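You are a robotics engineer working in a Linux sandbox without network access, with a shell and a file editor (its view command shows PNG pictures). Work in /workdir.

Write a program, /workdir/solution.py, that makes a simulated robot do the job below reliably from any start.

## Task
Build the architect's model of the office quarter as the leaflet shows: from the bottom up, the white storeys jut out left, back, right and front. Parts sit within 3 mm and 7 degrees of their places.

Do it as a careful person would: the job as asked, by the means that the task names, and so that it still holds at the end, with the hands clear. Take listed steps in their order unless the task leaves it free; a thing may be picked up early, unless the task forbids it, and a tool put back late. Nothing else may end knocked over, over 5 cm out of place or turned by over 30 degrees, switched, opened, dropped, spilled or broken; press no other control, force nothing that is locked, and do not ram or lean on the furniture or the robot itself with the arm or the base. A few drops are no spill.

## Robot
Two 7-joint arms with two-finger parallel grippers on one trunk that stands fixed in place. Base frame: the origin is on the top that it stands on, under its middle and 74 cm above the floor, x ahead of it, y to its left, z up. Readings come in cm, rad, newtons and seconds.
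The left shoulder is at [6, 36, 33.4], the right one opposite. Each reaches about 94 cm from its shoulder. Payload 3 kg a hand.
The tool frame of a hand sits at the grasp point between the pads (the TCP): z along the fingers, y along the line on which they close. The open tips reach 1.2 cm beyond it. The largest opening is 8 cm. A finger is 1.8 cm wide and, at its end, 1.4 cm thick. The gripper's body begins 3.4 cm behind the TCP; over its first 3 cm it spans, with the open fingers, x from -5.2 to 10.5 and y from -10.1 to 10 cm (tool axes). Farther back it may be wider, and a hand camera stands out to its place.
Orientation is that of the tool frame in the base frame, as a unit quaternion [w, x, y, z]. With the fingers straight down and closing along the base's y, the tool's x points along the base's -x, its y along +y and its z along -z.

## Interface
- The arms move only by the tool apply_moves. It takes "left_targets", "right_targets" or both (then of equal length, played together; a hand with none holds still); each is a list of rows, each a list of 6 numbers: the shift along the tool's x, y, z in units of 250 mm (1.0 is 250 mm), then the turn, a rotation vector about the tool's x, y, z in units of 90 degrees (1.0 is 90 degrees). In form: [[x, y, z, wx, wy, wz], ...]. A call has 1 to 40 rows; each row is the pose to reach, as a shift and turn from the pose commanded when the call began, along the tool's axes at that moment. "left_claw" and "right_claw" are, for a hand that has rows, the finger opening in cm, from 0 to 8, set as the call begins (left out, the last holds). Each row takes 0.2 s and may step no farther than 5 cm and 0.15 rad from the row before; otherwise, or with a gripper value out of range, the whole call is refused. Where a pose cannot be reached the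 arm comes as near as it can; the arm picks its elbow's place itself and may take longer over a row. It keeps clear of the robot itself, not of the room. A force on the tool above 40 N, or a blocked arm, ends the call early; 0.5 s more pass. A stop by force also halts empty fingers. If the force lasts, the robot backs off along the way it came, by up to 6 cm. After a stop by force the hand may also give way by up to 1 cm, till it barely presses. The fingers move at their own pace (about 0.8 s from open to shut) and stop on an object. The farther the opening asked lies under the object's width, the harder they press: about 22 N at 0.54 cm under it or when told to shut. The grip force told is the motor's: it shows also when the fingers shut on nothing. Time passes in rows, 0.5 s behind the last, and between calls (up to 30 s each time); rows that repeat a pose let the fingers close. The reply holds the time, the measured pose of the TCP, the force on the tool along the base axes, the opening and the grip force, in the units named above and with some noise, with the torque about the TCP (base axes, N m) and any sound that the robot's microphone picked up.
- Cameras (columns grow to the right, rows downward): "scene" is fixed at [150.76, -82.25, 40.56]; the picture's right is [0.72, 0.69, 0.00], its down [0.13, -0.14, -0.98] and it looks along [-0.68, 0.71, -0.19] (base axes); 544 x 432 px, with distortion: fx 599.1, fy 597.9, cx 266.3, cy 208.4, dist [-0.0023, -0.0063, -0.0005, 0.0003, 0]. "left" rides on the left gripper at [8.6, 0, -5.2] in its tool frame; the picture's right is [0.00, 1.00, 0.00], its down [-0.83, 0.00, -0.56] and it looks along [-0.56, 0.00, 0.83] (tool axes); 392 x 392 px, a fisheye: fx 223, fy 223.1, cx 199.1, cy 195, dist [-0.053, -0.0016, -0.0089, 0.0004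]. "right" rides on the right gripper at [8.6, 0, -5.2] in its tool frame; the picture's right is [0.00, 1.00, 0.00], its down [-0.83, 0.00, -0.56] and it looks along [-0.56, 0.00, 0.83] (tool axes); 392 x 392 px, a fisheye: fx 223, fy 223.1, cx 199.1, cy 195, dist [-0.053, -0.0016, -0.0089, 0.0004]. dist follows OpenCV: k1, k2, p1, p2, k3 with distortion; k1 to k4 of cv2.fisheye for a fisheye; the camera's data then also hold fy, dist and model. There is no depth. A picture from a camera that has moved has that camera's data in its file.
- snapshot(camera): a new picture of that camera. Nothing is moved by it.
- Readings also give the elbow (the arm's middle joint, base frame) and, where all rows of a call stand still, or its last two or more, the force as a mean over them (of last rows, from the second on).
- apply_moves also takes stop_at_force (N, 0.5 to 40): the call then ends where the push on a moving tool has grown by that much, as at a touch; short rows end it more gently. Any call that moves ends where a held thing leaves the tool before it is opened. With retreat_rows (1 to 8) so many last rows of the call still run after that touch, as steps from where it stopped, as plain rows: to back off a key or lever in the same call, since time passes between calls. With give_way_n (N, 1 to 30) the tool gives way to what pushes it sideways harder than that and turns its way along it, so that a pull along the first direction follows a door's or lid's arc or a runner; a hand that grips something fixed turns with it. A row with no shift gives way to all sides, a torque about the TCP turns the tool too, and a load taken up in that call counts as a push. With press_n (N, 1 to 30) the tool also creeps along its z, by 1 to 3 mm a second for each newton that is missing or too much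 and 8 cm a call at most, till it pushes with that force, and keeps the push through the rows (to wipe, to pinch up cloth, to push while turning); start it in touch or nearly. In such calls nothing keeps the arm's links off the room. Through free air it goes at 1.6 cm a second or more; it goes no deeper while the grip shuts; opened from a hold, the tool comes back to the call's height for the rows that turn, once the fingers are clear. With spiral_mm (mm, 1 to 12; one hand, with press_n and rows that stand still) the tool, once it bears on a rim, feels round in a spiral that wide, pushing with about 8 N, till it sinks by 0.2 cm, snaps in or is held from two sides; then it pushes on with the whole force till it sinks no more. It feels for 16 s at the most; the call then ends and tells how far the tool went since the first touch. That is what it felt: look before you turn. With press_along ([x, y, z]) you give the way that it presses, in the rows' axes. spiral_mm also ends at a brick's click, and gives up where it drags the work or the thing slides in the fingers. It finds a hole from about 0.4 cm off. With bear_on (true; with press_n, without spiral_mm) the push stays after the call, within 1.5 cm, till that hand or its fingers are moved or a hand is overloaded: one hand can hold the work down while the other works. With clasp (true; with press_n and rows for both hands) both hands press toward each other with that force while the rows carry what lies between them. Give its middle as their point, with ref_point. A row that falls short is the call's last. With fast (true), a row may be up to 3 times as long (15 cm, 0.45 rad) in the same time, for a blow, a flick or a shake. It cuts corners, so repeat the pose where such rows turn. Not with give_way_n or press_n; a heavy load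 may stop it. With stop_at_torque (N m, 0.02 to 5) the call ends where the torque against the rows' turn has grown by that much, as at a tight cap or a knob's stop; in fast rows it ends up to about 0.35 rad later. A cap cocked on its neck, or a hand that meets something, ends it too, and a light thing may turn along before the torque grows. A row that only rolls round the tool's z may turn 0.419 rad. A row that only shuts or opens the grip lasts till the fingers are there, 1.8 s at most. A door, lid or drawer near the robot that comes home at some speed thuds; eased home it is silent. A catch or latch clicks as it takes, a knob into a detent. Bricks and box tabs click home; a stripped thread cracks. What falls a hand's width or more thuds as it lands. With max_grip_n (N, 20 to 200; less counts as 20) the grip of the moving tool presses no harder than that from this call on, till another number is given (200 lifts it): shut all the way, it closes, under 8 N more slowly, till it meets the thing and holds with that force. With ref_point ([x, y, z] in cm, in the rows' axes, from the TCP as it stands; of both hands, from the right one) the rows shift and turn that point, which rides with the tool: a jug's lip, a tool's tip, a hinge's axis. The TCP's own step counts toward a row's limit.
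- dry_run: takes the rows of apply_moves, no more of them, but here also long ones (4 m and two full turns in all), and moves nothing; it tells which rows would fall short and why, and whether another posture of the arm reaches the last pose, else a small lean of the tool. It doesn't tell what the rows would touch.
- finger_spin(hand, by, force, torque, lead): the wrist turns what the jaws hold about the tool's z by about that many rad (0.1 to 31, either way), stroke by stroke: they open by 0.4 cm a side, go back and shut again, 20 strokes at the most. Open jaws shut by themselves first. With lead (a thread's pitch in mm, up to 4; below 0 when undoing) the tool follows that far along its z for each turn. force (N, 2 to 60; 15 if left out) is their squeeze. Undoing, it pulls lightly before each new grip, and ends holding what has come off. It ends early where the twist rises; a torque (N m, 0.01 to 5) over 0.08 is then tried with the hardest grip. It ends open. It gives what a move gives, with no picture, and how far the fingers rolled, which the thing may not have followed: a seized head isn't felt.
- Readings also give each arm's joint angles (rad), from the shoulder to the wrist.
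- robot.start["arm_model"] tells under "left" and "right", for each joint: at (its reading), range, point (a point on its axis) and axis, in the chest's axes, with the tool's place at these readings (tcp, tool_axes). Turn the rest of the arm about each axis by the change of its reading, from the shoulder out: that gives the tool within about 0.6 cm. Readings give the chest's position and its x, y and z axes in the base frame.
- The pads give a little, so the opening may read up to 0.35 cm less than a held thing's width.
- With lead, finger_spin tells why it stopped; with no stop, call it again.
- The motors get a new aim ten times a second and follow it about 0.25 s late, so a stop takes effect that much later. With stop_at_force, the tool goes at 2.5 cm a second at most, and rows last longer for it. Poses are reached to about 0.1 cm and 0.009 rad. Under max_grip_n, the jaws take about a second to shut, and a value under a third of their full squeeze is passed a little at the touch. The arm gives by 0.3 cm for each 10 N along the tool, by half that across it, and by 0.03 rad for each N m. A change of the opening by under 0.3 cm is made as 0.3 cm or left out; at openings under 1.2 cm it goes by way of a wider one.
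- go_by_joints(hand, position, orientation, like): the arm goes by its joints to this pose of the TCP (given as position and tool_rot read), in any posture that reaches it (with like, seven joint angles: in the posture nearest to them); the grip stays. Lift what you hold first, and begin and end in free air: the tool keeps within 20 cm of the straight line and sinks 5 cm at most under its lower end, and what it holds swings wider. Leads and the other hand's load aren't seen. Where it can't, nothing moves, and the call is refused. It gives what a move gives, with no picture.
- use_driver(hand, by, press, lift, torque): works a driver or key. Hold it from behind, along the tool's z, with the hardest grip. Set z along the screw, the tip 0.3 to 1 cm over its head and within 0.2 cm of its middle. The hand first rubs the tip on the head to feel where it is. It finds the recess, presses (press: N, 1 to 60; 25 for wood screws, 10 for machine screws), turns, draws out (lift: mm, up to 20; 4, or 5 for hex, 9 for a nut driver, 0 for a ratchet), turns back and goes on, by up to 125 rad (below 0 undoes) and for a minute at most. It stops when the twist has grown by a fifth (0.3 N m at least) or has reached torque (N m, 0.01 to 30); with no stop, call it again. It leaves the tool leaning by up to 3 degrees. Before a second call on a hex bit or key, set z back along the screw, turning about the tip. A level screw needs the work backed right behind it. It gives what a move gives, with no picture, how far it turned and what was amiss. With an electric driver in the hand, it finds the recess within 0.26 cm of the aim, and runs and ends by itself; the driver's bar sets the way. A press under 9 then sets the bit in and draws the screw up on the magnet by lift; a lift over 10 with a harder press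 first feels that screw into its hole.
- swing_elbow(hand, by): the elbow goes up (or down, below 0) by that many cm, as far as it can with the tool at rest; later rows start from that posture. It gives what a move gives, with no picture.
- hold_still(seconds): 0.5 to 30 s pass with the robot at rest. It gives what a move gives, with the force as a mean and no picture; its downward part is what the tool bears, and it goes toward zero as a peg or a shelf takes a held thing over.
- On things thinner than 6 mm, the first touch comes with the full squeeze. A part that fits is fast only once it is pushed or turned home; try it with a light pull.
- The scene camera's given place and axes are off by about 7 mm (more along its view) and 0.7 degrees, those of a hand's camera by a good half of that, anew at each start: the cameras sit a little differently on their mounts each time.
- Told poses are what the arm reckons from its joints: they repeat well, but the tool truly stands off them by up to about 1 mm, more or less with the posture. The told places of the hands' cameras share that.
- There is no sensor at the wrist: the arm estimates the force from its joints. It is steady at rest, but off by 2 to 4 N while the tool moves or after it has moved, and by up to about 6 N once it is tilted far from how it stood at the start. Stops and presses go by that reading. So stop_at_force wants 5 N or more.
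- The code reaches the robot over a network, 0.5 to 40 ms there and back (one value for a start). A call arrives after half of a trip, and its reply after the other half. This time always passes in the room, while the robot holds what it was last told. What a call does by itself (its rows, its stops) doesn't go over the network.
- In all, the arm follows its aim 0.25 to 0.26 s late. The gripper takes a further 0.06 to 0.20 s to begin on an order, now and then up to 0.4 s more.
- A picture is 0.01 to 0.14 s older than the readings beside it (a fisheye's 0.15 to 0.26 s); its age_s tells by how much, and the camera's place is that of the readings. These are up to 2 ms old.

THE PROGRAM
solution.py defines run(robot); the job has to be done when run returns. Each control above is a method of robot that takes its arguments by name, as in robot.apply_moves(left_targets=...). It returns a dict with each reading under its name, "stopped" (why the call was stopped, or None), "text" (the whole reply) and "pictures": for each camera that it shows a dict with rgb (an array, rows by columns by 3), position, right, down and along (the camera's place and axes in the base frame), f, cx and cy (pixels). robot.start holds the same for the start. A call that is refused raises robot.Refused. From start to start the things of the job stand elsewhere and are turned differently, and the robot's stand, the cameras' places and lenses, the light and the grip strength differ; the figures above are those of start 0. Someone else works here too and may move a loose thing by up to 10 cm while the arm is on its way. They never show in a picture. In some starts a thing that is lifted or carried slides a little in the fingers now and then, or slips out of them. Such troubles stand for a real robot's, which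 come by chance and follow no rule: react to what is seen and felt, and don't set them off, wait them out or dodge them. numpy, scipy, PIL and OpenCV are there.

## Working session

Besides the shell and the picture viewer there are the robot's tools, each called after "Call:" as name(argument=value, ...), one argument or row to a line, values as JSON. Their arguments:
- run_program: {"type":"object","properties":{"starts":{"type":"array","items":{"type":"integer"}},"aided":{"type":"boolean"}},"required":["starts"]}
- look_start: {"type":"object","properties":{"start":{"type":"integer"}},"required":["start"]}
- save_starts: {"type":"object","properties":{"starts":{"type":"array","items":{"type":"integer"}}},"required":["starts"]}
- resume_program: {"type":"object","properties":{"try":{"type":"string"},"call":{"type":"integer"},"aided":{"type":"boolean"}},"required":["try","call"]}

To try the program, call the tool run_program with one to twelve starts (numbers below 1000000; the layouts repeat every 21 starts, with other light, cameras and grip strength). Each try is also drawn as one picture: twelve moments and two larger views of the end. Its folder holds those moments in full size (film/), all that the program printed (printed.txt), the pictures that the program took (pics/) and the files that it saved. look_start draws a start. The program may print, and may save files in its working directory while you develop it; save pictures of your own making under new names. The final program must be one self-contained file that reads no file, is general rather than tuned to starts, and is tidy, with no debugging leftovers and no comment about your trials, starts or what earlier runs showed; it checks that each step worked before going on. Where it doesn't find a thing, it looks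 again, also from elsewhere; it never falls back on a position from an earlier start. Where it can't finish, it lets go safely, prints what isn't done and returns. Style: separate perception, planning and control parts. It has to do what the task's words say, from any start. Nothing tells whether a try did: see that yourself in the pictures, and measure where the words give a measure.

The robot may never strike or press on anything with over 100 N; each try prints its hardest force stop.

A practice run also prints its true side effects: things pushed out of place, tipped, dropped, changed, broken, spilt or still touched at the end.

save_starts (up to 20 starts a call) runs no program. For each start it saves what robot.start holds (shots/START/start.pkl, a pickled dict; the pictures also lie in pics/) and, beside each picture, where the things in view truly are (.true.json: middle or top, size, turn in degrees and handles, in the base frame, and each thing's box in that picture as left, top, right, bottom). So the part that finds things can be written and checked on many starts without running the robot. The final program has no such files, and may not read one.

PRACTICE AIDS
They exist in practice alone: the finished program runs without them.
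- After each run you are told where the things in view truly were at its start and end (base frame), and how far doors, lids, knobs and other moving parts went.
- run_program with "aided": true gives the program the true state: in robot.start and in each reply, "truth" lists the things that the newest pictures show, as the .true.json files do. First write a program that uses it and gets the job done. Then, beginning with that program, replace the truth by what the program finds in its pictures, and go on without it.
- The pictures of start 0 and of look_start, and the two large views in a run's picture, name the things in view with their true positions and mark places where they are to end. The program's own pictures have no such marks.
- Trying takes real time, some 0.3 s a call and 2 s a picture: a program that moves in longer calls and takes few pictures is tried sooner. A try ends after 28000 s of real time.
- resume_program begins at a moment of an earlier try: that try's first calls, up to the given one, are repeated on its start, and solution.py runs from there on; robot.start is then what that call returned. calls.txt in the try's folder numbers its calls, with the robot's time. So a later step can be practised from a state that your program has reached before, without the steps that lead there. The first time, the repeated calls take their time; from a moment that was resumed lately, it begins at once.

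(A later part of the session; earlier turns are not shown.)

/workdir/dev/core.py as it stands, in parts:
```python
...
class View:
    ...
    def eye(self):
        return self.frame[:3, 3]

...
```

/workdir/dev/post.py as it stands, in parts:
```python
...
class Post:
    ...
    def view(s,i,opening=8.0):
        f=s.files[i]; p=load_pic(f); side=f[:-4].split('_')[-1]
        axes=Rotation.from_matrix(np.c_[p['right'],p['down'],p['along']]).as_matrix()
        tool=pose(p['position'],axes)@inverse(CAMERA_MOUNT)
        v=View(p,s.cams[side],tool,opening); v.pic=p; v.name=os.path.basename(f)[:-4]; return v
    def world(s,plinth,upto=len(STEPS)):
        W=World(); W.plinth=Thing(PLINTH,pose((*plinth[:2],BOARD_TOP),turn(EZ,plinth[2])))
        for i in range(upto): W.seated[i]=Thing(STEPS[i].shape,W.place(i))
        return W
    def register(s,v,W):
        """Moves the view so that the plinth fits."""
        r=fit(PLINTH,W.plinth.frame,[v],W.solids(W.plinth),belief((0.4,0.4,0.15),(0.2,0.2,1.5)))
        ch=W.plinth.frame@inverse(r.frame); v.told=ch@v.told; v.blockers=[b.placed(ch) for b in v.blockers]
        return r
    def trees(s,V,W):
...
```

View /workdir/runs/037_start1087/film.png

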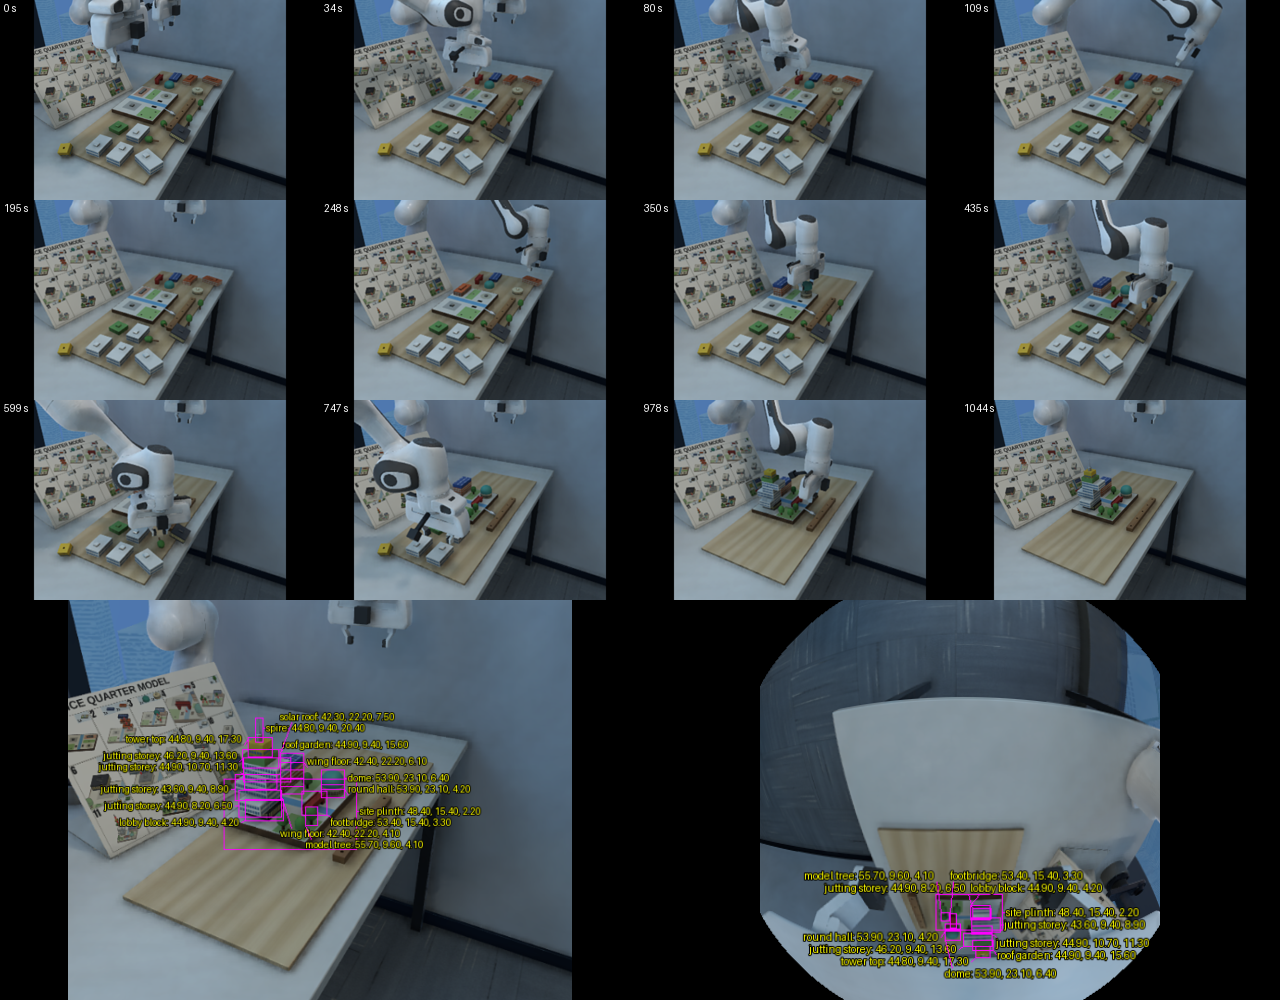

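Call:
run_program(
  starts=[1097,1098,1099,1100,1101,1102,1103,1104,1105,1106],
)

```text
start 1097: the program ran to its end; ended at 1089 s after 551 calls; force stops 0; side effects: none; picture: runs/038_start1097/film.png
truly, at the start (base frame, cm): site plinth middle [48.4, 12.1, 2.2], turned 89.0 degrees; lobby block middle [69.8, 4.7, 2.1], turned 94.0 degrees; jutting storey middle [64.9, -17.0, 2.5], turned -81.0 degrees; jutting storey middle [56.3, -19.1, 2.5], turned 118.0 degrees; jutting storey middle [56.2, -7.9, 2.5], turned 89.0 degrees; jutting storey middle [48.3, -19.1, 2.5], turned 92.0 degrees; roof garden middle [47.9, -7.9, 2.1], turned 81.0 degrees; tower top middle [41.0, -20.0, 2.1], turned -90.0 degrees; spire middle [69.6, 22.1, 2.8], turned -43.0 degrees; wing floor middle [65.2, 42.4, 2.3], turned 92.0 degrees; wing floor middle [57.5, 50.1, 2.1], turned 78.0 degrees; solar roof middle [48.7, 42.6, 1.7], turned 94.0 degrees; round hall middle [67.2, 28.2, 2.4], turned -103.0 degrees; dome middle [50.3, 33.7, 2.4], turned 9.0 degrees; footbridge middle [40.3, 35.0, 2.6], turned 50.0 degrees; model tree middle [67.4, -1.9, 2.0], turned 102.0 degrees
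truly, at the end (base frame, cm): site plinth middle [48.4, 12.1, 2.2], turned 89.0 degrees; lobby block middle [44.9, 6.2, 4.2], turned -1.0 degrees; jutting storey middle [44.9, 4.9, 6.5], turned -91.0 degrees; jutting storey middle [44.9, 7.5, 11.3], turned 89.0 degrees; jutting storey middle [43.6, 6.2, 8.9], turned 179.0 degrees; jutting storey middle [46.2, 6.1, 13.6], turned -1.0 degrees; roof garden middle [44.9, 6.2, 15.6], turned 89.0 degrees; tower top middle [45.0, 6.1, 17.3], turned -1.0 degrees; spire middle [45.0, 6.1, 20.4], turned -64.0 degrees; wing floor middle [42.5, 19.0, 4.1], turned 89.0 degrees; wing floor middle [42.5, 19.0, 6.1], turned -91.0 degrees; solar roof middle [42.6, 18.9, 7.5], turned -91.0 degrees; round hall middle [54.0, 19.8, 4.2], turned -48.0 degrees; dome middle [54.0, 19.9, 6.4], turned -3.0 degrees; footbridge middle [53.4, 12.1, 3.3], turned -91.0 degrees; model tree middle [51.7, 2.1, 4.1], turned -105.0 degrees
The model is built.

start 1098: the program ran to its end; ended at 935 s after 496 calls; force stops 0; side effects: none; picture: runs/038_start1098/film.png
truly, at the start (base frame, cm): site plinth middle [49.0, 12.8, 2.2], turned 90.0 degrees; lobby block middle [67.9, -10.4, 2.4], turned -3.0 degrees; jutting storey middle [65.5, -18.4, 2.5], turned 90.0 degrees; jutting storey middle [57.5, -18.5, 2.5], turned -90.0 degrees; jutting storey middle [57.0, -7.1, 2.5], turned 90.0 degrees; jutting storey middle [49.2, -18.4, 2.5], turned 93.0 degrees; roof garden middle [48.7, -7.2, 2.1], turned 82.0 degrees; tower top middle [42.5, -8.0, 2.1], turned -78.0 degrees; spire middle [63.2, 13.6, 3.7], turned 176.0 degrees; wing floor middle [66.9, 50.1, 2.2], turned 138.0 degrees; wing floor middle [56.6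, 44.6, 2.3], turned 100.0 degrees; solar roof middle [49.0, 43.3, 1.7], turned 95.0 degrees; round hall middle [70.9, 36.7, 2.0], turned -145.0 degrees; dome middle [56.5, 32.3, 2.4], turned 90.0 degrees; footbridge middle [42.0, 42.0, 2.6], turned -63.0 degrees; model tree middle [70.4, 17.8, 2.5], turned 82.0 degrees
truly, at the end (base frame, cm): site plinth middle [49.1, 12.9, 2.2], turned 90.0 degrees; lobby block middle [45.6, 6.9, 4.2], turned 0.0 degrees; jutting storey middle [45.7, 8.2, 11.3], turned 90.0 degrees; jutting storey middle [45.6, 5.6, 6.5], turned -90.0 degrees; jutting storey middle [44.4, 6.9, 8.9], turned -179.0 degrees; jutting storey middle [47.0, 6.9, 13.6], turned 0.0 degrees; roof garden middle [45.6, 6.9, 15.6], turned 1.0 degrees; tower top middle [45.6, 6.8, 17.3], turned 1.0 degrees; spire middle [45.6, 6.8, 20.4], turned 170.0 degrees; wing floor middle [43.1, 19.6, 6.1], turned 90.0 degrees; wing floor middle [43.1, 19.6, 4.1], turned 90.0 degrees; solar roof middle [43.1, 19.6, 7.5], turned -90.0 degrees; round hall middle [54.5, 20.6, 4.2], turned -156.0 degrees; dome middle [54.5, 20.7, 6.4], turned 72.0 degrees; footbridge middle [54.0, 12.8, 3.3], turned -90.0 degrees; model tree middle [48.7, 19.8, 4.1], turned -95.0 degrees
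tree 2: it leans in its hole.
The model is built.

start 1099: the program ran to its end; ended at 1121 s after 567 calls; force stops 0; side effects: none; picture: runs/038_start1099/film.png
truly, at the start (base frame, cm): site plinth middle [49.0, 12.8, 2.2], turned 90.0 degrees; lobby block middle [65.3, -7.2, 2.4], turned 95.0 degrees; jutting storey middle [65.5, -18.4, 2.5], turned 90.0 degrees; jutting storey middle [57.5, -18.5, 2.5], turned -90.0 degrees; jutting storey middle [57.0, -7.1, 2.5], turned 90.0 degrees; jutting storey middle [48.9, -22.2, 2.5], turned -124.0 degrees; roof garden middle [47.6, -12.7, 2.1], turned 133.0 degrees; tower top middle [33.7, -14.7, 1.2], turned 12.0 degrees; spire middle [71.9, 7.3, 0.6], turned -103.0 degrees; wing floor middle [65.5, 43.3, 2.3], turned 93.0 degrees; wing floor middle [57.3, 43.3, 2.3], turned 86.0 degrees; solar roof middle [48.0, 49.7, 1.7], turned -117.0 degrees; round hall middle [70.4, 25.5, 2.1], turned 120.0 degrees; dome middle [70.6, 12.8, 2.1], turned 174.0 degrees; footbridge middle [39.6, 35.7, 2.6], turned -18.0 degrees; model tree middle [68.0, 17.3, 2.3], turned 132.0 degrees
truly, at the end (base frame, cm): site plinth middle [49.0, 12.8, 2.2], turned 90.0 degrees; lobby block middle [45.6, 6.8, 4.2], turned 180.0 degrees; jutting storey middle [45.6, 8.1, 11.3], turned 90.0 degrees; jutting storey middle [46.9, 6.9, 13.6], turned 0.0 degrees; jutting storey middle [44.3, 6.9, 8.9], turned 180.0 degrees; jutting storey middle [45.6, 5.6, 6.5], turned -90.0 degrees; roof garden middle [45.6, 6.8, 15.6], turned 180.0 degrees; tower top middle [45.6, 6.8, 17.3], turned 0.0 degrees; spire middle [45.6, 6.9, 20.4], turned 98.0 degrees; wing floor middle [43.1, 19.6, 6.1], turned 90.0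 degrees; wing floor middle [43.1, 19.6, 4.1], turned -90.0 degrees; solar roof middle [43.0, 19.6, 7.5], turned 90.0 degrees; round hall middle [54.5, 20.6, 4.2], turned 90.0 degrees; dome middle [54.5, 20.6, 6.4], turned -176.0 degrees; footbridge middle [54.1, 12.9, 3.3], turned -90.0 degrees; model tree middle [56.4, 7.0, 4.1], turned 90.0 degrees
The model is built.

start 1100: the program ran to its end; ended at 1201 s after 576 calls; force stops 0; side effects: none; picture: runs/038_start1100/film.png
truly, at the start (base frame, cm): site plinth middle [44.1, 18.5, 2.2], turned 91.0 degrees; lobby block middle [64.5, 3.9, 2.4], turned 168.0 degrees; jutting storey middle [61.1, -12.4, 2.5], turned 91.0 degrees; jutting storey middle [53.1, -12.7, 2.5], turned -89.0 degrees; jutting storey middle [52.5, -1.3, 2.5], turned 91.0 degrees; jutting storey middle [43.7, -15.2, 2.5], turned -10.0 degrees; roof garden middle [44.2, -1.5, 2.1], turned 83.0 degrees; tower top middle [35.0, -16.7, 2.1], turned 73.0 degrees; spire middle [60.6, 48.6, 3.7], turned 169.0 degrees; wing floor middle [58.3, 55.4, 2.3], turned -93.0 degrees; wing floor middle [51.9, 49.1, 2.3], turned 87.0 degrees; solar roof middle [43.6, 49.0, 1.7], turned 96.0 degrees; round hall middle [60.3, 43.1, 2.4], turned 33.0 degrees; dome middle [47.9, 38.0, 2.4], turned -2.0 degrees; footbridge middle [29.3, 37.0, 1.0], turned 89.0 degrees; model tree middle [57.0, 12.5, 2.1], turned 173.0 degrees
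truly, at the end (base frame, cm): site plinth middle [44.2, 18.5, 2.2], turned 91.0 degrees; lobby block middle [40.8, 12.5, 4.2], turned -89.0 degrees; jutting storey middle [40.9, 13.8, 11.3], turned 91.0 degrees; jutting storey middle [40.8, 11.1, 6.5], turned -89.0 degrees; jutting storey middle [39.5, 12.4, 8.9], turned -179.0 degrees; jutting storey middle [42.2, 12.5, 13.6], turned 1.0 degrees; roof garden middle [40.8, 12.4, 15.6], turned 91.0 degrees; tower top middle [40.8, 12.4, 17.3], turned -89.0 degrees; spire middle [40.9, 12.4, 20.4], turned 121.0 degrees; wing floor middle [38.1, 25.2, 6.1], turned -89.0 degrees; wing floor middle [38.1, 25.2, 4.1], turned 91.0 degrees; solar roof middle [38.1, 25.2, 7.5], turned -89.0 degrees; round hall middle [49.6, 26.4, 4.2], turned 68.0 degrees; dome middle [49.6, 26.3, 6.4], turned -29.0 degrees; footbridge middle [49.2, 18.6, 3.3], turned 91.0 degrees; model tree middle [51.6, 12.8, 4.1], turned -30.0 degrees
Moving the footbridge: the fingers did not close on the footbridge.
round hall: the tree is not where it was.
tree 3: the tree is not where it was.
The model is built.

start 1101: the program ran to its end; ended at 1017 s after 514 calls; force stops 0; side effects: none; picture: runs/038_start1101/film.png
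truly, at the start (base frame, cm): site plinth middle [49.2, 8.1, 2.2], turned 88.0 degrees; lobby block middle [67.6, -13.4, 2.4], turned 179.0 degrees; jutting storey middle [64.4, -23.8, 2.5], turned 88.0 degrees; jutting storey middle [56.5, -22.3, 2.5], turned 71.0 degrees; jutting storey middle [56.4, -12.2, 2.5], turned 88.0 degrees; jutting storey middle [48.2, -23.1, 2.5], turned 91.0 degrees; roof garden middle [48.1, -11.9, 2.1], turned 80.0 degrees; tower top middle [38.7, -11.3, 2.1], turned 150.0 degrees; spire middle [63.0, 5.7, 3.7], turned 40.0 degrees; wing floor middle [67.0, 41.8, 2.3], turned -63.0 degrees; wing floor middle [58.7, 38.2, 2.3], turned 84.0 degrees; solar roof middle [51.8, 38.5, 1.7], turned -89.0 degrees; round hall middle [66.0, 26.9, 2.4], turned 88.0 degrees; dome middle [58.5, 26.5, 2.4], turned -155.0 degrees; footbridge middle [40.7, 30.8, 2.6], turned -65.0 degrees; model tree middle [73.7, -0.9, 1.1], turned 90.0 degrees
truly, at the end (base frame, cm): site plinth middle [49.2, 8.1, 2.2], turned 88.0 degrees; lobby block middle [45.6, 2.2, 4.2], turned -92.0 degrees; jutting storey middle [45.5, 0.9, 6.5], turned -92.0 degrees; jutting storey middle [45.6, 3.5, 11.3], turned 88.0 degrees; jutting storey middle [44.3, 2.3, 8.9], turned 178.0 degrees; jutting storey middle [46.9, 2.1, 13.6], turned -2.0 degrees; roof garden middle [45.6, 2.2, 15.6], turned 88.0 degrees; tower top middle [45.6, 2.1, 17.3], turned -92.0 degrees; spire middle [45.6, 2.1, 20.4], turned -4.0 degrees; wing floor middle [43.6, 15.1, 4.1], turned -92.0 degrees; wing floor middle [43.6, 15.1, 6.1], turned -92.0 degrees; solar roof middle [43.6, 15.1, 7.5], turned -92.0 degrees; round hall middle [55.1, 15.6, 4.2], turned 86.0 degrees; dome middle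 [55.1, 15.6, 6.4], turned 175.0 degrees; footbridge middle [54.3, 7.9, 3.3], turned -92.0 degrees; model tree middle [52.3, -2.0, 4.1], turned -17.0 degrees
tree 4: the tree slipped out of the fingers.
tower top: the tower top slipped out of the fingers.
The model is built.

start 1102: the program ran to its end; ended at 1105 s after 546 calls; force stops 0; side effects: none; picture: runs/038_start1102/film.png
truly, at the start (base frame, cm): site plinth middle [47.6, 9.3, 2.2], turned -3.0 degrees; lobby block middle [69.4, -7.4, 2.4], turned -115.0 degrees; jutting storey middle [65.5, -18.3, 2.5], turned 90.0 degrees; jutting storey middle [57.5, -18.4, 2.5], turned -90.0 degrees; jutting storey middle [58.6, -7.4, 2.5], turned 96.0 degrees; jutting storey middle [49.2, -18.2, 2.5], turned 93.0 degrees; roof garden middle [48.7, -7.0, 2.1], turned 82.0 degrees; tower top middle [36.3, -10.9, 1.8], turned 139.0 degrees; spire middle [61.1, 2.7, 2.2], turned 55.0 degrees; wing floor middle [66.3, 41.3, 2.3], turned -161.0 degrees; wing floor middle [57.6, 43.4, 2.3], turned 86.0 degrees; solar roof middle [47.4, 45.9, 1.7], turned -163.0 degrees; round hall middle [65.2, 32.4, 2.4], turned 90.0 degrees; dome middle [51.7, 27.9, 2.4], turned 124.0 degrees; footbridge middle [39.2, 30.2, 2.6], turned -44.0 degrees; model tree middle [68.2, -0.4, 2.0], turned 131.0 degrees
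truly, at the end (base frame, cm): site plinth middle [47.6, 9.2, 2.2], turned -3.0 degrees; lobby block middle [41.8, 13.1, 4.2], turned 177.0 degrees; jutting storey middle [41.9, 14.4, 8.9], turned 87.0 degrees; jutting storey middle [43.1, 13.0, 11.3], turned -3.0 degrees; jutting storey middle [40.5, 13.2, 6.5], turned 177.0 degrees; jutting storey middle [41.7, 11.8, 13.6], turned -93.0 degrees; roof garden middle [41.9, 13.1, 15.6], turned 87.0 degrees; tower top middle [41.9, 13.0, 17.3], turned 177.0 degrees; spire middle [41.9, 13.1, 20.4], turned -21.0 degrees; wing floor middle [54.7, 14.8, 4.1], turned 177.0 degrees; wing floor middle [54.7, 14.8, 6.1], turned -3.0 degrees; solar roof middle [54.7, 14.8, 7.5], turned 177.0 degrees; round hall middle [55.1, 3.3, 4.2], turned 135.0 degrees; dome middle [55.1, 3.3, 6.4], turned 130.0 degrees; footbridge middle [47.3, 4.3, 3.3], turned 177.0 degrees; model tree middle [41.4, 2.1, 4.1], turned -63.0 degrees
storey jutting back: the storey slipped out of the fingers.
The model is built.

start 1103: the program ran to its end; ended at 1108 s after 540 calls; force stops 0; side effects: none; picture: runs/038_start1103/film.png
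truly, at the start (base frame, cm): site plinth middle [49.0, 12.8, 2.2], turned 90.0 degrees; lobby block middle [65.3, -7.2, 2.4], turned 95.0 degrees; jutting storey middle [65.5, -18.4, 2.5], turned 90.0 degrees; jutting storey middle [57.5, -18.5, 2.5], turned -90.0 degrees; jutting storey middle [57.0, -7.1, 2.5], turned 90.0 degrees; jutting storey middle [49.2, -18.4, 2.5], turned 93.0 degrees; roof garden middle [48.7, -7.2, 2.1], turned 82.0 degrees; tower top middle [37.0, -18.2, 2.0], turned 132.0 degrees; spire middle [70.2, 11.0, 2.8], turned -16.0 degrees; wing floor middle [70.0, 45.6, 2.2], turned 73.0 degrees; wing floor middle [57.3, 43.3, 2.3], turned 86.0 degrees; solar roof middle [47.6, 40.3, 1.7], turned -105.0 degrees; round hall middle [65.0, 32.3, 2.4], turned 90.0 degrees; dome middle [56.5, 32.3, 2.4], turned 90.0 degrees; footbridge middle [38.7, 38.7, 2.6], turned 85.0 degrees; model tree middle [62.4, 6.1, 2.0], turned -140.0 degrees
truly, at the end (base frame, cm): site plinth middle [49.0, 12.8, 2.2], turned 90.0 degrees; lobby block middle [45.6, 6.9, 4.2], turned -180.0 degrees; jutting storey middle [45.6, 8.1, 11.3], turned 90.0 degrees; jutting storey middle [45.6, 5.5, 6.5], turned -90.0 degrees; jutting storey middle [44.3, 6.8, 8.9], turned -180.0 degrees; jutting storey middle [46.9, 6.8, 13.6], turned 0.0 degrees; roof garden middle [45.6, 6.8, 15.6], turned 0.0 degrees; tower top middle [45.6, 6.8, 17.3], turned -90.0 degrees; spire middle [45.6, 6.8, 20.4], turned -21.0 degrees; wing floor middle [43.1, 19.6, 6.1], turned -90.0 degrees; wing floor middle [43.1, 19.6, 4.1], turned -90.0 degrees; solar roof middle [43.1, 19.7, 7.5], turned 90.0 degrees; round hall middle [54.5, 20.6, 4.2], turned 66.0 degrees; dome middle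 [54.5, 20.6, 6.4], turned 59.0 degrees; footbridge middle [54.1, 12.8, 3.3], turned -90.0 degrees; model tree middle [56.4, 7.0, 4.1], turned 1.0 degrees
dome: the fingers did not close on the dome.
The model is built.

start 1104: the program ran to its end; ended at 980 s after 499 calls; force stops 0; side effects: none; picture: runs/038_start1104/film.png
truly, at the start (base frame, cm): site plinth middle [48.5, 10.9, 2.2], turned 90.0 degrees; lobby block middle [64.9, -11.3, 2.4], turned 118.0 degrees; jutting storey middle [65.0, -20.3, 2.5], turned 90.0 degrees; jutting storey middle [57.0, -20.4, 2.5], turned -90.0 degrees; jutting storey middle [56.5, -9.0, 2.5], turned 90.0 degrees; jutting storey middle [48.7, -20.3, 2.5], turned 93.0 degrees; roof garden middle [48.2, -9.1, 2.1], turned 82.0 degrees; tower top middle [36.2, -15.8, 1.9], turned 141.0 degrees; spire middle [57.5, 35.2, 3.7], turned 148.0 degrees; wing floor middle [69.5, 41.2, 2.2], turned 80.0 degrees; wing floor middle [60.1, 45.4, 2.3], turned 178.0 degrees; solar roof middle [47.1, 36.8, 1.7], turned 135.0 degrees; round hall middle [68.8, 8.6, 2.4], turned -180.0 degrees; dome middle [56.0, 30.4, 2.4], turned 90.0 degrees; footbridge middle [39.8, 45.4, 2.6], turned 22.0 degrees; model tree middle [61.3, 5.0, 2.2], turned -99.0 degrees
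truly, at the end (base frame, cm): site plinth middle [48.5, 10.9, 2.2], turned 90.0 degrees; lobby block middle [45.0, 4.9, 4.2], turned 90.0 degrees; jutting storey middle [45.1, 6.3, 11.3], turned 90.0 degrees; jutting storey middle [45.1, 3.7, 6.5], turned -90.0 degrees; jutting storey middle [43.8, 5.0, 8.9], turned -180.0 degrees; jutting storey middle [46.4, 4.9, 13.6], turned 0.0 degrees; roof garden middle [45.2, 4.9, 15.6], turned 0.0 degrees; tower top middle [45.2, 4.9, 17.3], turned -180.0 degrees; spire middle [45.2, 4.9, 20.4], turned 99.0 degrees; wing floor middle [42.6, 17.6, 6.1], turned -90.0 degrees; wing floor middle [42.5, 17.7, 4.1], turned 90.0 degrees; solar roof middle [42.6, 17.7, 7.5], turned 90.0 degrees; round hall middle [54.0, 18.7, 4.2], turned 163.0 degrees; dome middle [54.0, 18.7, 6.4], turned 40.0 degrees; footbridge middle [53.5, 10.9, 3.3], turned -90.0 degrees; model tree middle [55.9, 5.1, 4.1], turned -1.0 degrees
tree 3: the tree is not where it was.
The model is built.

start 1105: the program ran to its end; ended at 1274 s after 638 calls; force stops 0; side effects: none; picture: runs/038_start1105/film.png
truly, at the start (base frame, cm): site plinth middle [49.0, 12.8, 2.2], turned 90.0 degrees; lobby block middle [66.5, -4.9, 2.4], turned -66.0 degrees; jutting storey middle [65.5, -18.4, 2.5], turned 90.0 degrees; jutting storey middle [57.5, -18.5, 2.5], turned -90.0 degrees; jutting storey middle [57.0, -7.1, 2.5], turned 90.0 degrees; jutting storey middle [49.2, -18.4, 2.5], turned 93.0 degrees; roof garden middle [48.7, -7.2, 2.1], turned 82.0 degrees; tower top middle [37.8, -14.5, 2.1], turned 13.0 degrees; spire middle [62.7, 11.2, 3.7], turned 165.0 degrees; wing floor middle [70.6, 42.5, 2.0], turned 77.0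 degrees; wing floor middle [57.3, 43.3, 2.3], turned 86.0 degrees; solar roof middle [50.1, 46.9, 1.7], turned -102.0 degrees; round hall middle [52.4, 29.6, 2.4], turned -144.0 degrees; dome middle [48.9, 37.2, 2.4], turned 83.0 degrees; footbridge middle [37.2, 39.2, 2.2], turned -35.0 degrees; model tree middle [68.7, 1.5, 2.0], turned -6.0 degrees
truly, at the end (base frame, cm): site plinth middle [49.1, 12.8, 2.2], turned 90.0 degrees; lobby block middle [45.6, 6.9, 4.2], turned -90.0 degrees; jutting storey middle [45.7, 8.3, 11.3], turned 90.0 degrees; jutting storey middle [45.6, 5.6, 6.5], turned -90.0 degrees; jutting storey middle [44.4, 6.9, 8.9], turned 180.0 degrees; jutting storey middle [47.0, 7.0, 13.6], turned 0.0 degrees; roof garden middle [45.8, 6.9, 15.6], turned 0.0 degrees; tower top middle [45.8, 6.9, 17.3], turned 0.0 degrees; spire middle [45.7, 6.9, 20.4], turned 128.0 degrees; wing floor middle [43.2, 19.6, 6.1], turned -90.0 degrees; wing floor middle [43.1, 19.6, 4.1], turned -90.0 degrees; solar roof middle [43.2, 19.6, 7.5], turned 90.0 degrees; round hall middle [54.6, 20.6, 4.2], turned -74.0 degrees; dome middle [54.7, 20.6, 6.4], turned 73.0 degrees; footbridge middle [54.1, 12.8, 3.3], turned -90.0 degrees; model tree middle [56.4, 7.0, 4.1], turned 60.0 degrees
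tree 3: it leans in its hole.
tree 4: it does not sit right.
The model is built.

start 1106: the program ran to its end; ended at 1289 s after 603 calls; force stops 0; side effects: none; picture: runs/038_start1106/film.png
truly, at the start (base frame, cm): site plinth middle [48.9, 12.0, 2.2], turned 90.0 degrees; lobby block middle [65.3, -8.0, 2.4], turned 95.0 degrees; jutting storey middle [65.6, -19.2, 2.5], turned 90.0 degrees; jutting storey middle [57.6, -19.3, 2.5], turned -90.0 degrees; jutting storey middle [57.0, -7.9, 2.5], turned 90.0 degrees; jutting storey middle [47.3, -22.5, 2.5], turned -67.0 degrees; roof garden middle [48.7, -8.0, 2.1], turned 82.0 degrees; tower top middle [36.3, -20.4, 1.8], turned -5.0 degrees; spire middle [73.3, 23.1, 0.7], turned 90.0 degrees; wing floor middle [68.2, 46.8, 2.3], turned -145.0 degrees; wing floor middle [57.1, 42.5, 2.3], turned 86.0 degrees; solar roof middle [47.2, 44.2, 1.7], turned -45.0 degrees; round hall middle [50.1, 28.6, 2.4], turned -20.0 degrees; dome middle [57.3, 28.5, 2.4], turned 178.0 degrees; footbridge middle [39.7, 39.4, 2.6], turned -93.0 degrees; model tree middle [68.2, 0.5, 2.0], turned 33.0 degrees
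truly, at the end (base frame, cm): site plinth middle [49.0, 12.0, 2.2], turned 90.0 degrees; lobby block middle [45.5, 6.0, 4.2], turned -180.0 degrees; jutting storey middle [45.5, 7.3, 11.3], turned 90.0 degrees; jutting storey middle [46.8, 6.0, 13.6], turned 1.0 degrees; jutting storey middle [44.3, 6.0, 8.9], turned -180.0 degrees; jutting storey middle [45.5, 4.6, 6.5], turned -90.0 degrees; roof garden middle [45.5, 6.0, 15.6], turned 90.0 degrees; tower top middle [45.5, 6.0, 17.3], turned 0.0 degrees; spire middle [45.5, 5.9, 20.4], turned -141.0 degrees; wing floor middle [43.0, 18.7, 6.1], turned 90.0 degrees; wing floor middle [43.0, 18.7, 4.1], turned -90.0 degrees; solar roof middle [43.0, 18.7, 7.5], turned -90.0 degrees; round hall middle [54.4, 19.8, 4.2], turned 91.0 degrees; dome middle [54.4, 19.8, 6.4], turned -139.0 degrees; footbridge middle [54.0, 12.0, 3.3], turned 90.0 degrees; model tree middle [52.4, 2.0, 4.1], turned -75.0 degrees
spire: the spire is not where it was.
The model is built.
```

```bash
cd /workdir; cmp solution.py dev/solution_v25.py && echo same; wc -l solution.py; cat dev/t_post37.py; ls -d tries/038* 2>/dev/null || ls
```

```text
same
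3248 solution.py
from post import *
R={1076:((48.4,12.1,89),(48.5,12.2,90)),1086:((51.4,9.2,-91),(51.5,9.0,-91)),1087:((48.3,15.4,90),(48.4,15.4,90)),1088:((49,12.8,90),)*2,1089:((49,12.8,90),)*2,1090:((49,12.8,90),(49,12.7,90)),1091:((49.2,9.1,89),)*2,1092:((49,12.8,90),)*2,1093:((49,12.8,90),)*2,1094:((48.7,13.2,91),)*2,1095:((49.4,12.7,90),)*2,1096:((47.5,16.1,89),)*2}
for s in R:
    p=Post('037_start%d'%s,R[s][0]); W=p.world(R[s][1])
    n=len(p.files); V=[p.view(i) for i in range(n-9,n)]
    V=[v for v in V if v.eye[2]>12 and p.register(v,W).score>.25]
    print('%d %d views: '%(s,len(V))+' | '.join('%.2f z%.2f t%.1f s%.2f'%(np.hypot(*off[:2]),off[2],tilt,sc) for name,off,tilt,sc,seen,_ in p.trees(V,W)),flush=True)
dev
layouts.txt
pics
runs
shots
solution.py
src
start0
```

```bash
cd /workdir; ls runs | tail -30; cat > dev/t_post38.py <<'E'
from post import *
R={1097:((48.4,12.1,89),)*2,1098:((49,12.8,90),(49.1,12.9,90)),1099:((49,12.8,90),)*2,1100:((44.1,18.5,91),(44.2,18.5,91)),1101:((49.2,8.1,88),)*2,1102:((47.6,9.3,-3),(47.6,9.2,-3)),1103:((49,12.8,90),)*2,1104:((48.5,10.9,90),)*2,1105:((49,12.8,90),(49.1,12.8,90)),1106:((48.9,12,90),(49,12,90))}
for s in R:
    p=Post('038_start%d'%s,R[s][0]); W=p.world(R[s][1])
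    n=len(p.files); V=[p.view(i) for i in range(n-9,n)]
    V=[v for v in V if v.eye[2]>12 and p.register(v,W).score>.25]
    print('%d %d views: '%(s,len(V))+' | '.join('%.2f z%.2f t%.1f s%.2f'%(np.hypot(*off[:2]),off[2],tilt,sc) for name,off,tilt,sc,seen,_ in p.trees(V,W)),flush=True)
E
cd dev && timeout 560 python3 t_post38.py
```

```text
031_start1083
031_start1084
031_start1085
032_start1076
033_start1076
034_start1076
035_start1076
036_start1076
037_start1076
037_start1086
037_start1087
037_start1088
037_start1089
037_start1090
037_start1091
037_start1092
037_start1093
037_start1094
037_start1095
037_start1096
038_start1097
038_start1098
038_start1099
038_start1100
038_start1101
038_start1102
038_start1103
038_start1104
038_start1105
038_start1106
1097 8 views: 0.02 z-0.04 t3.5 s0.55 | 0.05 z-0.03 t2.1 s0.50 | 0.04 z-0.02 t1.4 s0.57 | 0.05 z-0.02 t2.8 s0.45
1098 8 views: 0.02 z-0.04 t4.7 s0.61 | 0.03 z-0.02 t1.7 s0.56 | 0.05 z-0.03 t0.6 s0.56 | 0.03 z-0.02 t3.3 s0.50
1099 9 views: 0.06 z-0.03 t4.2 s0.55 | 0.06 z0.01 t4.4 s0.53 | 0.05 z-0.01 t2.4 s0.57 | 0.08 z0.01 t1.4 s0.54
1100 7 views: 0.03 z-0.04 t4.3 s0.58 | 0.03 z-0.01 t2.4 s0.53 | 0.04 z-0.03 t2.7 s0.56 | 0.02 z-0.01 t2.8 s0.48
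1101 9 views: 0.06 z-0.03 t4.0 s0.59 | 0.05 z-0.03 t3.8 s0.47 | 0.05 z-0.02 t3.6 s0.53 | 0.02 z0.00 t6.0 s0.46
1102 7 views: 0.02 z-0.03 t0.7 s0.51 | 0.05 z-0.02 t3.1 s0.52 | 0.02 z-0.01 t1.9 s0.56 | 0.07 z-0.01 t1.9 s0.53
1103 8 views: 0.03 z-0.05 t3.4 s0.53 | 0.04 z-0.02 t4.4 s0.43 | 0.05 z-0.03 t1.4 s0.54 | 0.02 z-0.03 t3.4 s0.44
1104 8 views: 0.02 z-0.06 t5.0 s0.57 | 0.07 z-0.02 t2.1 s0.45 | 0.06 z-0.04 t2.2 s0.53 | 0.04 z-0.05 t2.2 s0.40
1105 9 views: 0.04 z-0.01 t2.4 s0.51 | 0.01 z0.01 t3.2 s0.53 | 0.18 z0.02 t6.2 s0.55 | 0.01 z0.00 t4.0 s0.55
1106 4 views: 0.03 z-0.06 t1.9 s0.52 | 0.08 z-0.05 t3.0 s0.56 | 0.05 z-0.01 t1.8 s0.53 | 0.07 z-0.05 t2.1 s0.51
```

```bash
cd /workdir; ls runs/038_start1105; cat dev/endcheck.py | head -60; for d in runs/038_*; do echo $d; tail -2 $d/printed.txt; done
```

```text
calls.txt
film
film.png
pics
printed.txt
solution.py
"""Checks the true end poses (x, y, z, yaw) against the places on the plinth."""
from data import *
def check(s,txt):
    T=[]
    for item in txt.split(';'):
        *name,x,y,z,a=item.split(); T.append((' '.join(name),np.array([x,y,z],float),float(a)))
    _,c,a=T[0]; P=pose((*c[:2],BOARD_TOP),turn(EZ,a)); worst=(0,''),(0,''); used=set()
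    for name,c,a in T[1:]:
        d,i=min((np.linalg.norm(transform(P@st.place,st.shape.centre)[:2]-c[:2])+abs(transform(P@st.place,st.shape.centre)[2]-c[2]),i) for i,st in enumerate(STEPS) if name in st.shape.name)
        assert i not in used; used.add(i)
        st=STEPS[i]; d=np.linalg.norm(transform(P@st.place,st.shape.centre)-c)
        per=360/st.shape.symmetry if st.shape.symmetry else None
        da=abs((a-heading((P@st.place)[:3,0])+per/2)%per-per/2) if per else 0
        worst=max(worst[0],(d,st.name)),max(worst[1],(da,st.name))
    print(s,len(used),'parts; worst %.2f cm (%s), %.0f deg (%s)'%(*worst[0],*worst[1]))
if __name__=='__main__':
    for line in open(sys.argv[1]):
        s,txt=line.split(':'); check(s,txt)
runs/038_start1097
The model is built.
runs/038_start1098
tree 2: it leans in its hole.
The model is built.
runs/038_start1099
The model is built.
runs/038_start1100
tree 3: the tree is not where it was.
The model is built.
runs/038_start1101
tower top: the tower top slipped out of the fingers.
The model is built.
runs/038_start1102
storey jutting back: the storey slipped out of the fingers.
The model is built.
runs/038_start1103
dome: the fingers did not close on the dome.
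The model is built.
runs/038_start1104
tree 3: the tree is not where it was.
The model is built.
runs/038_start1105
tree 4: it does not sit right.
The model is built.
runs/038_start1106
spire: the spire is not where it was.
The model is built.
```

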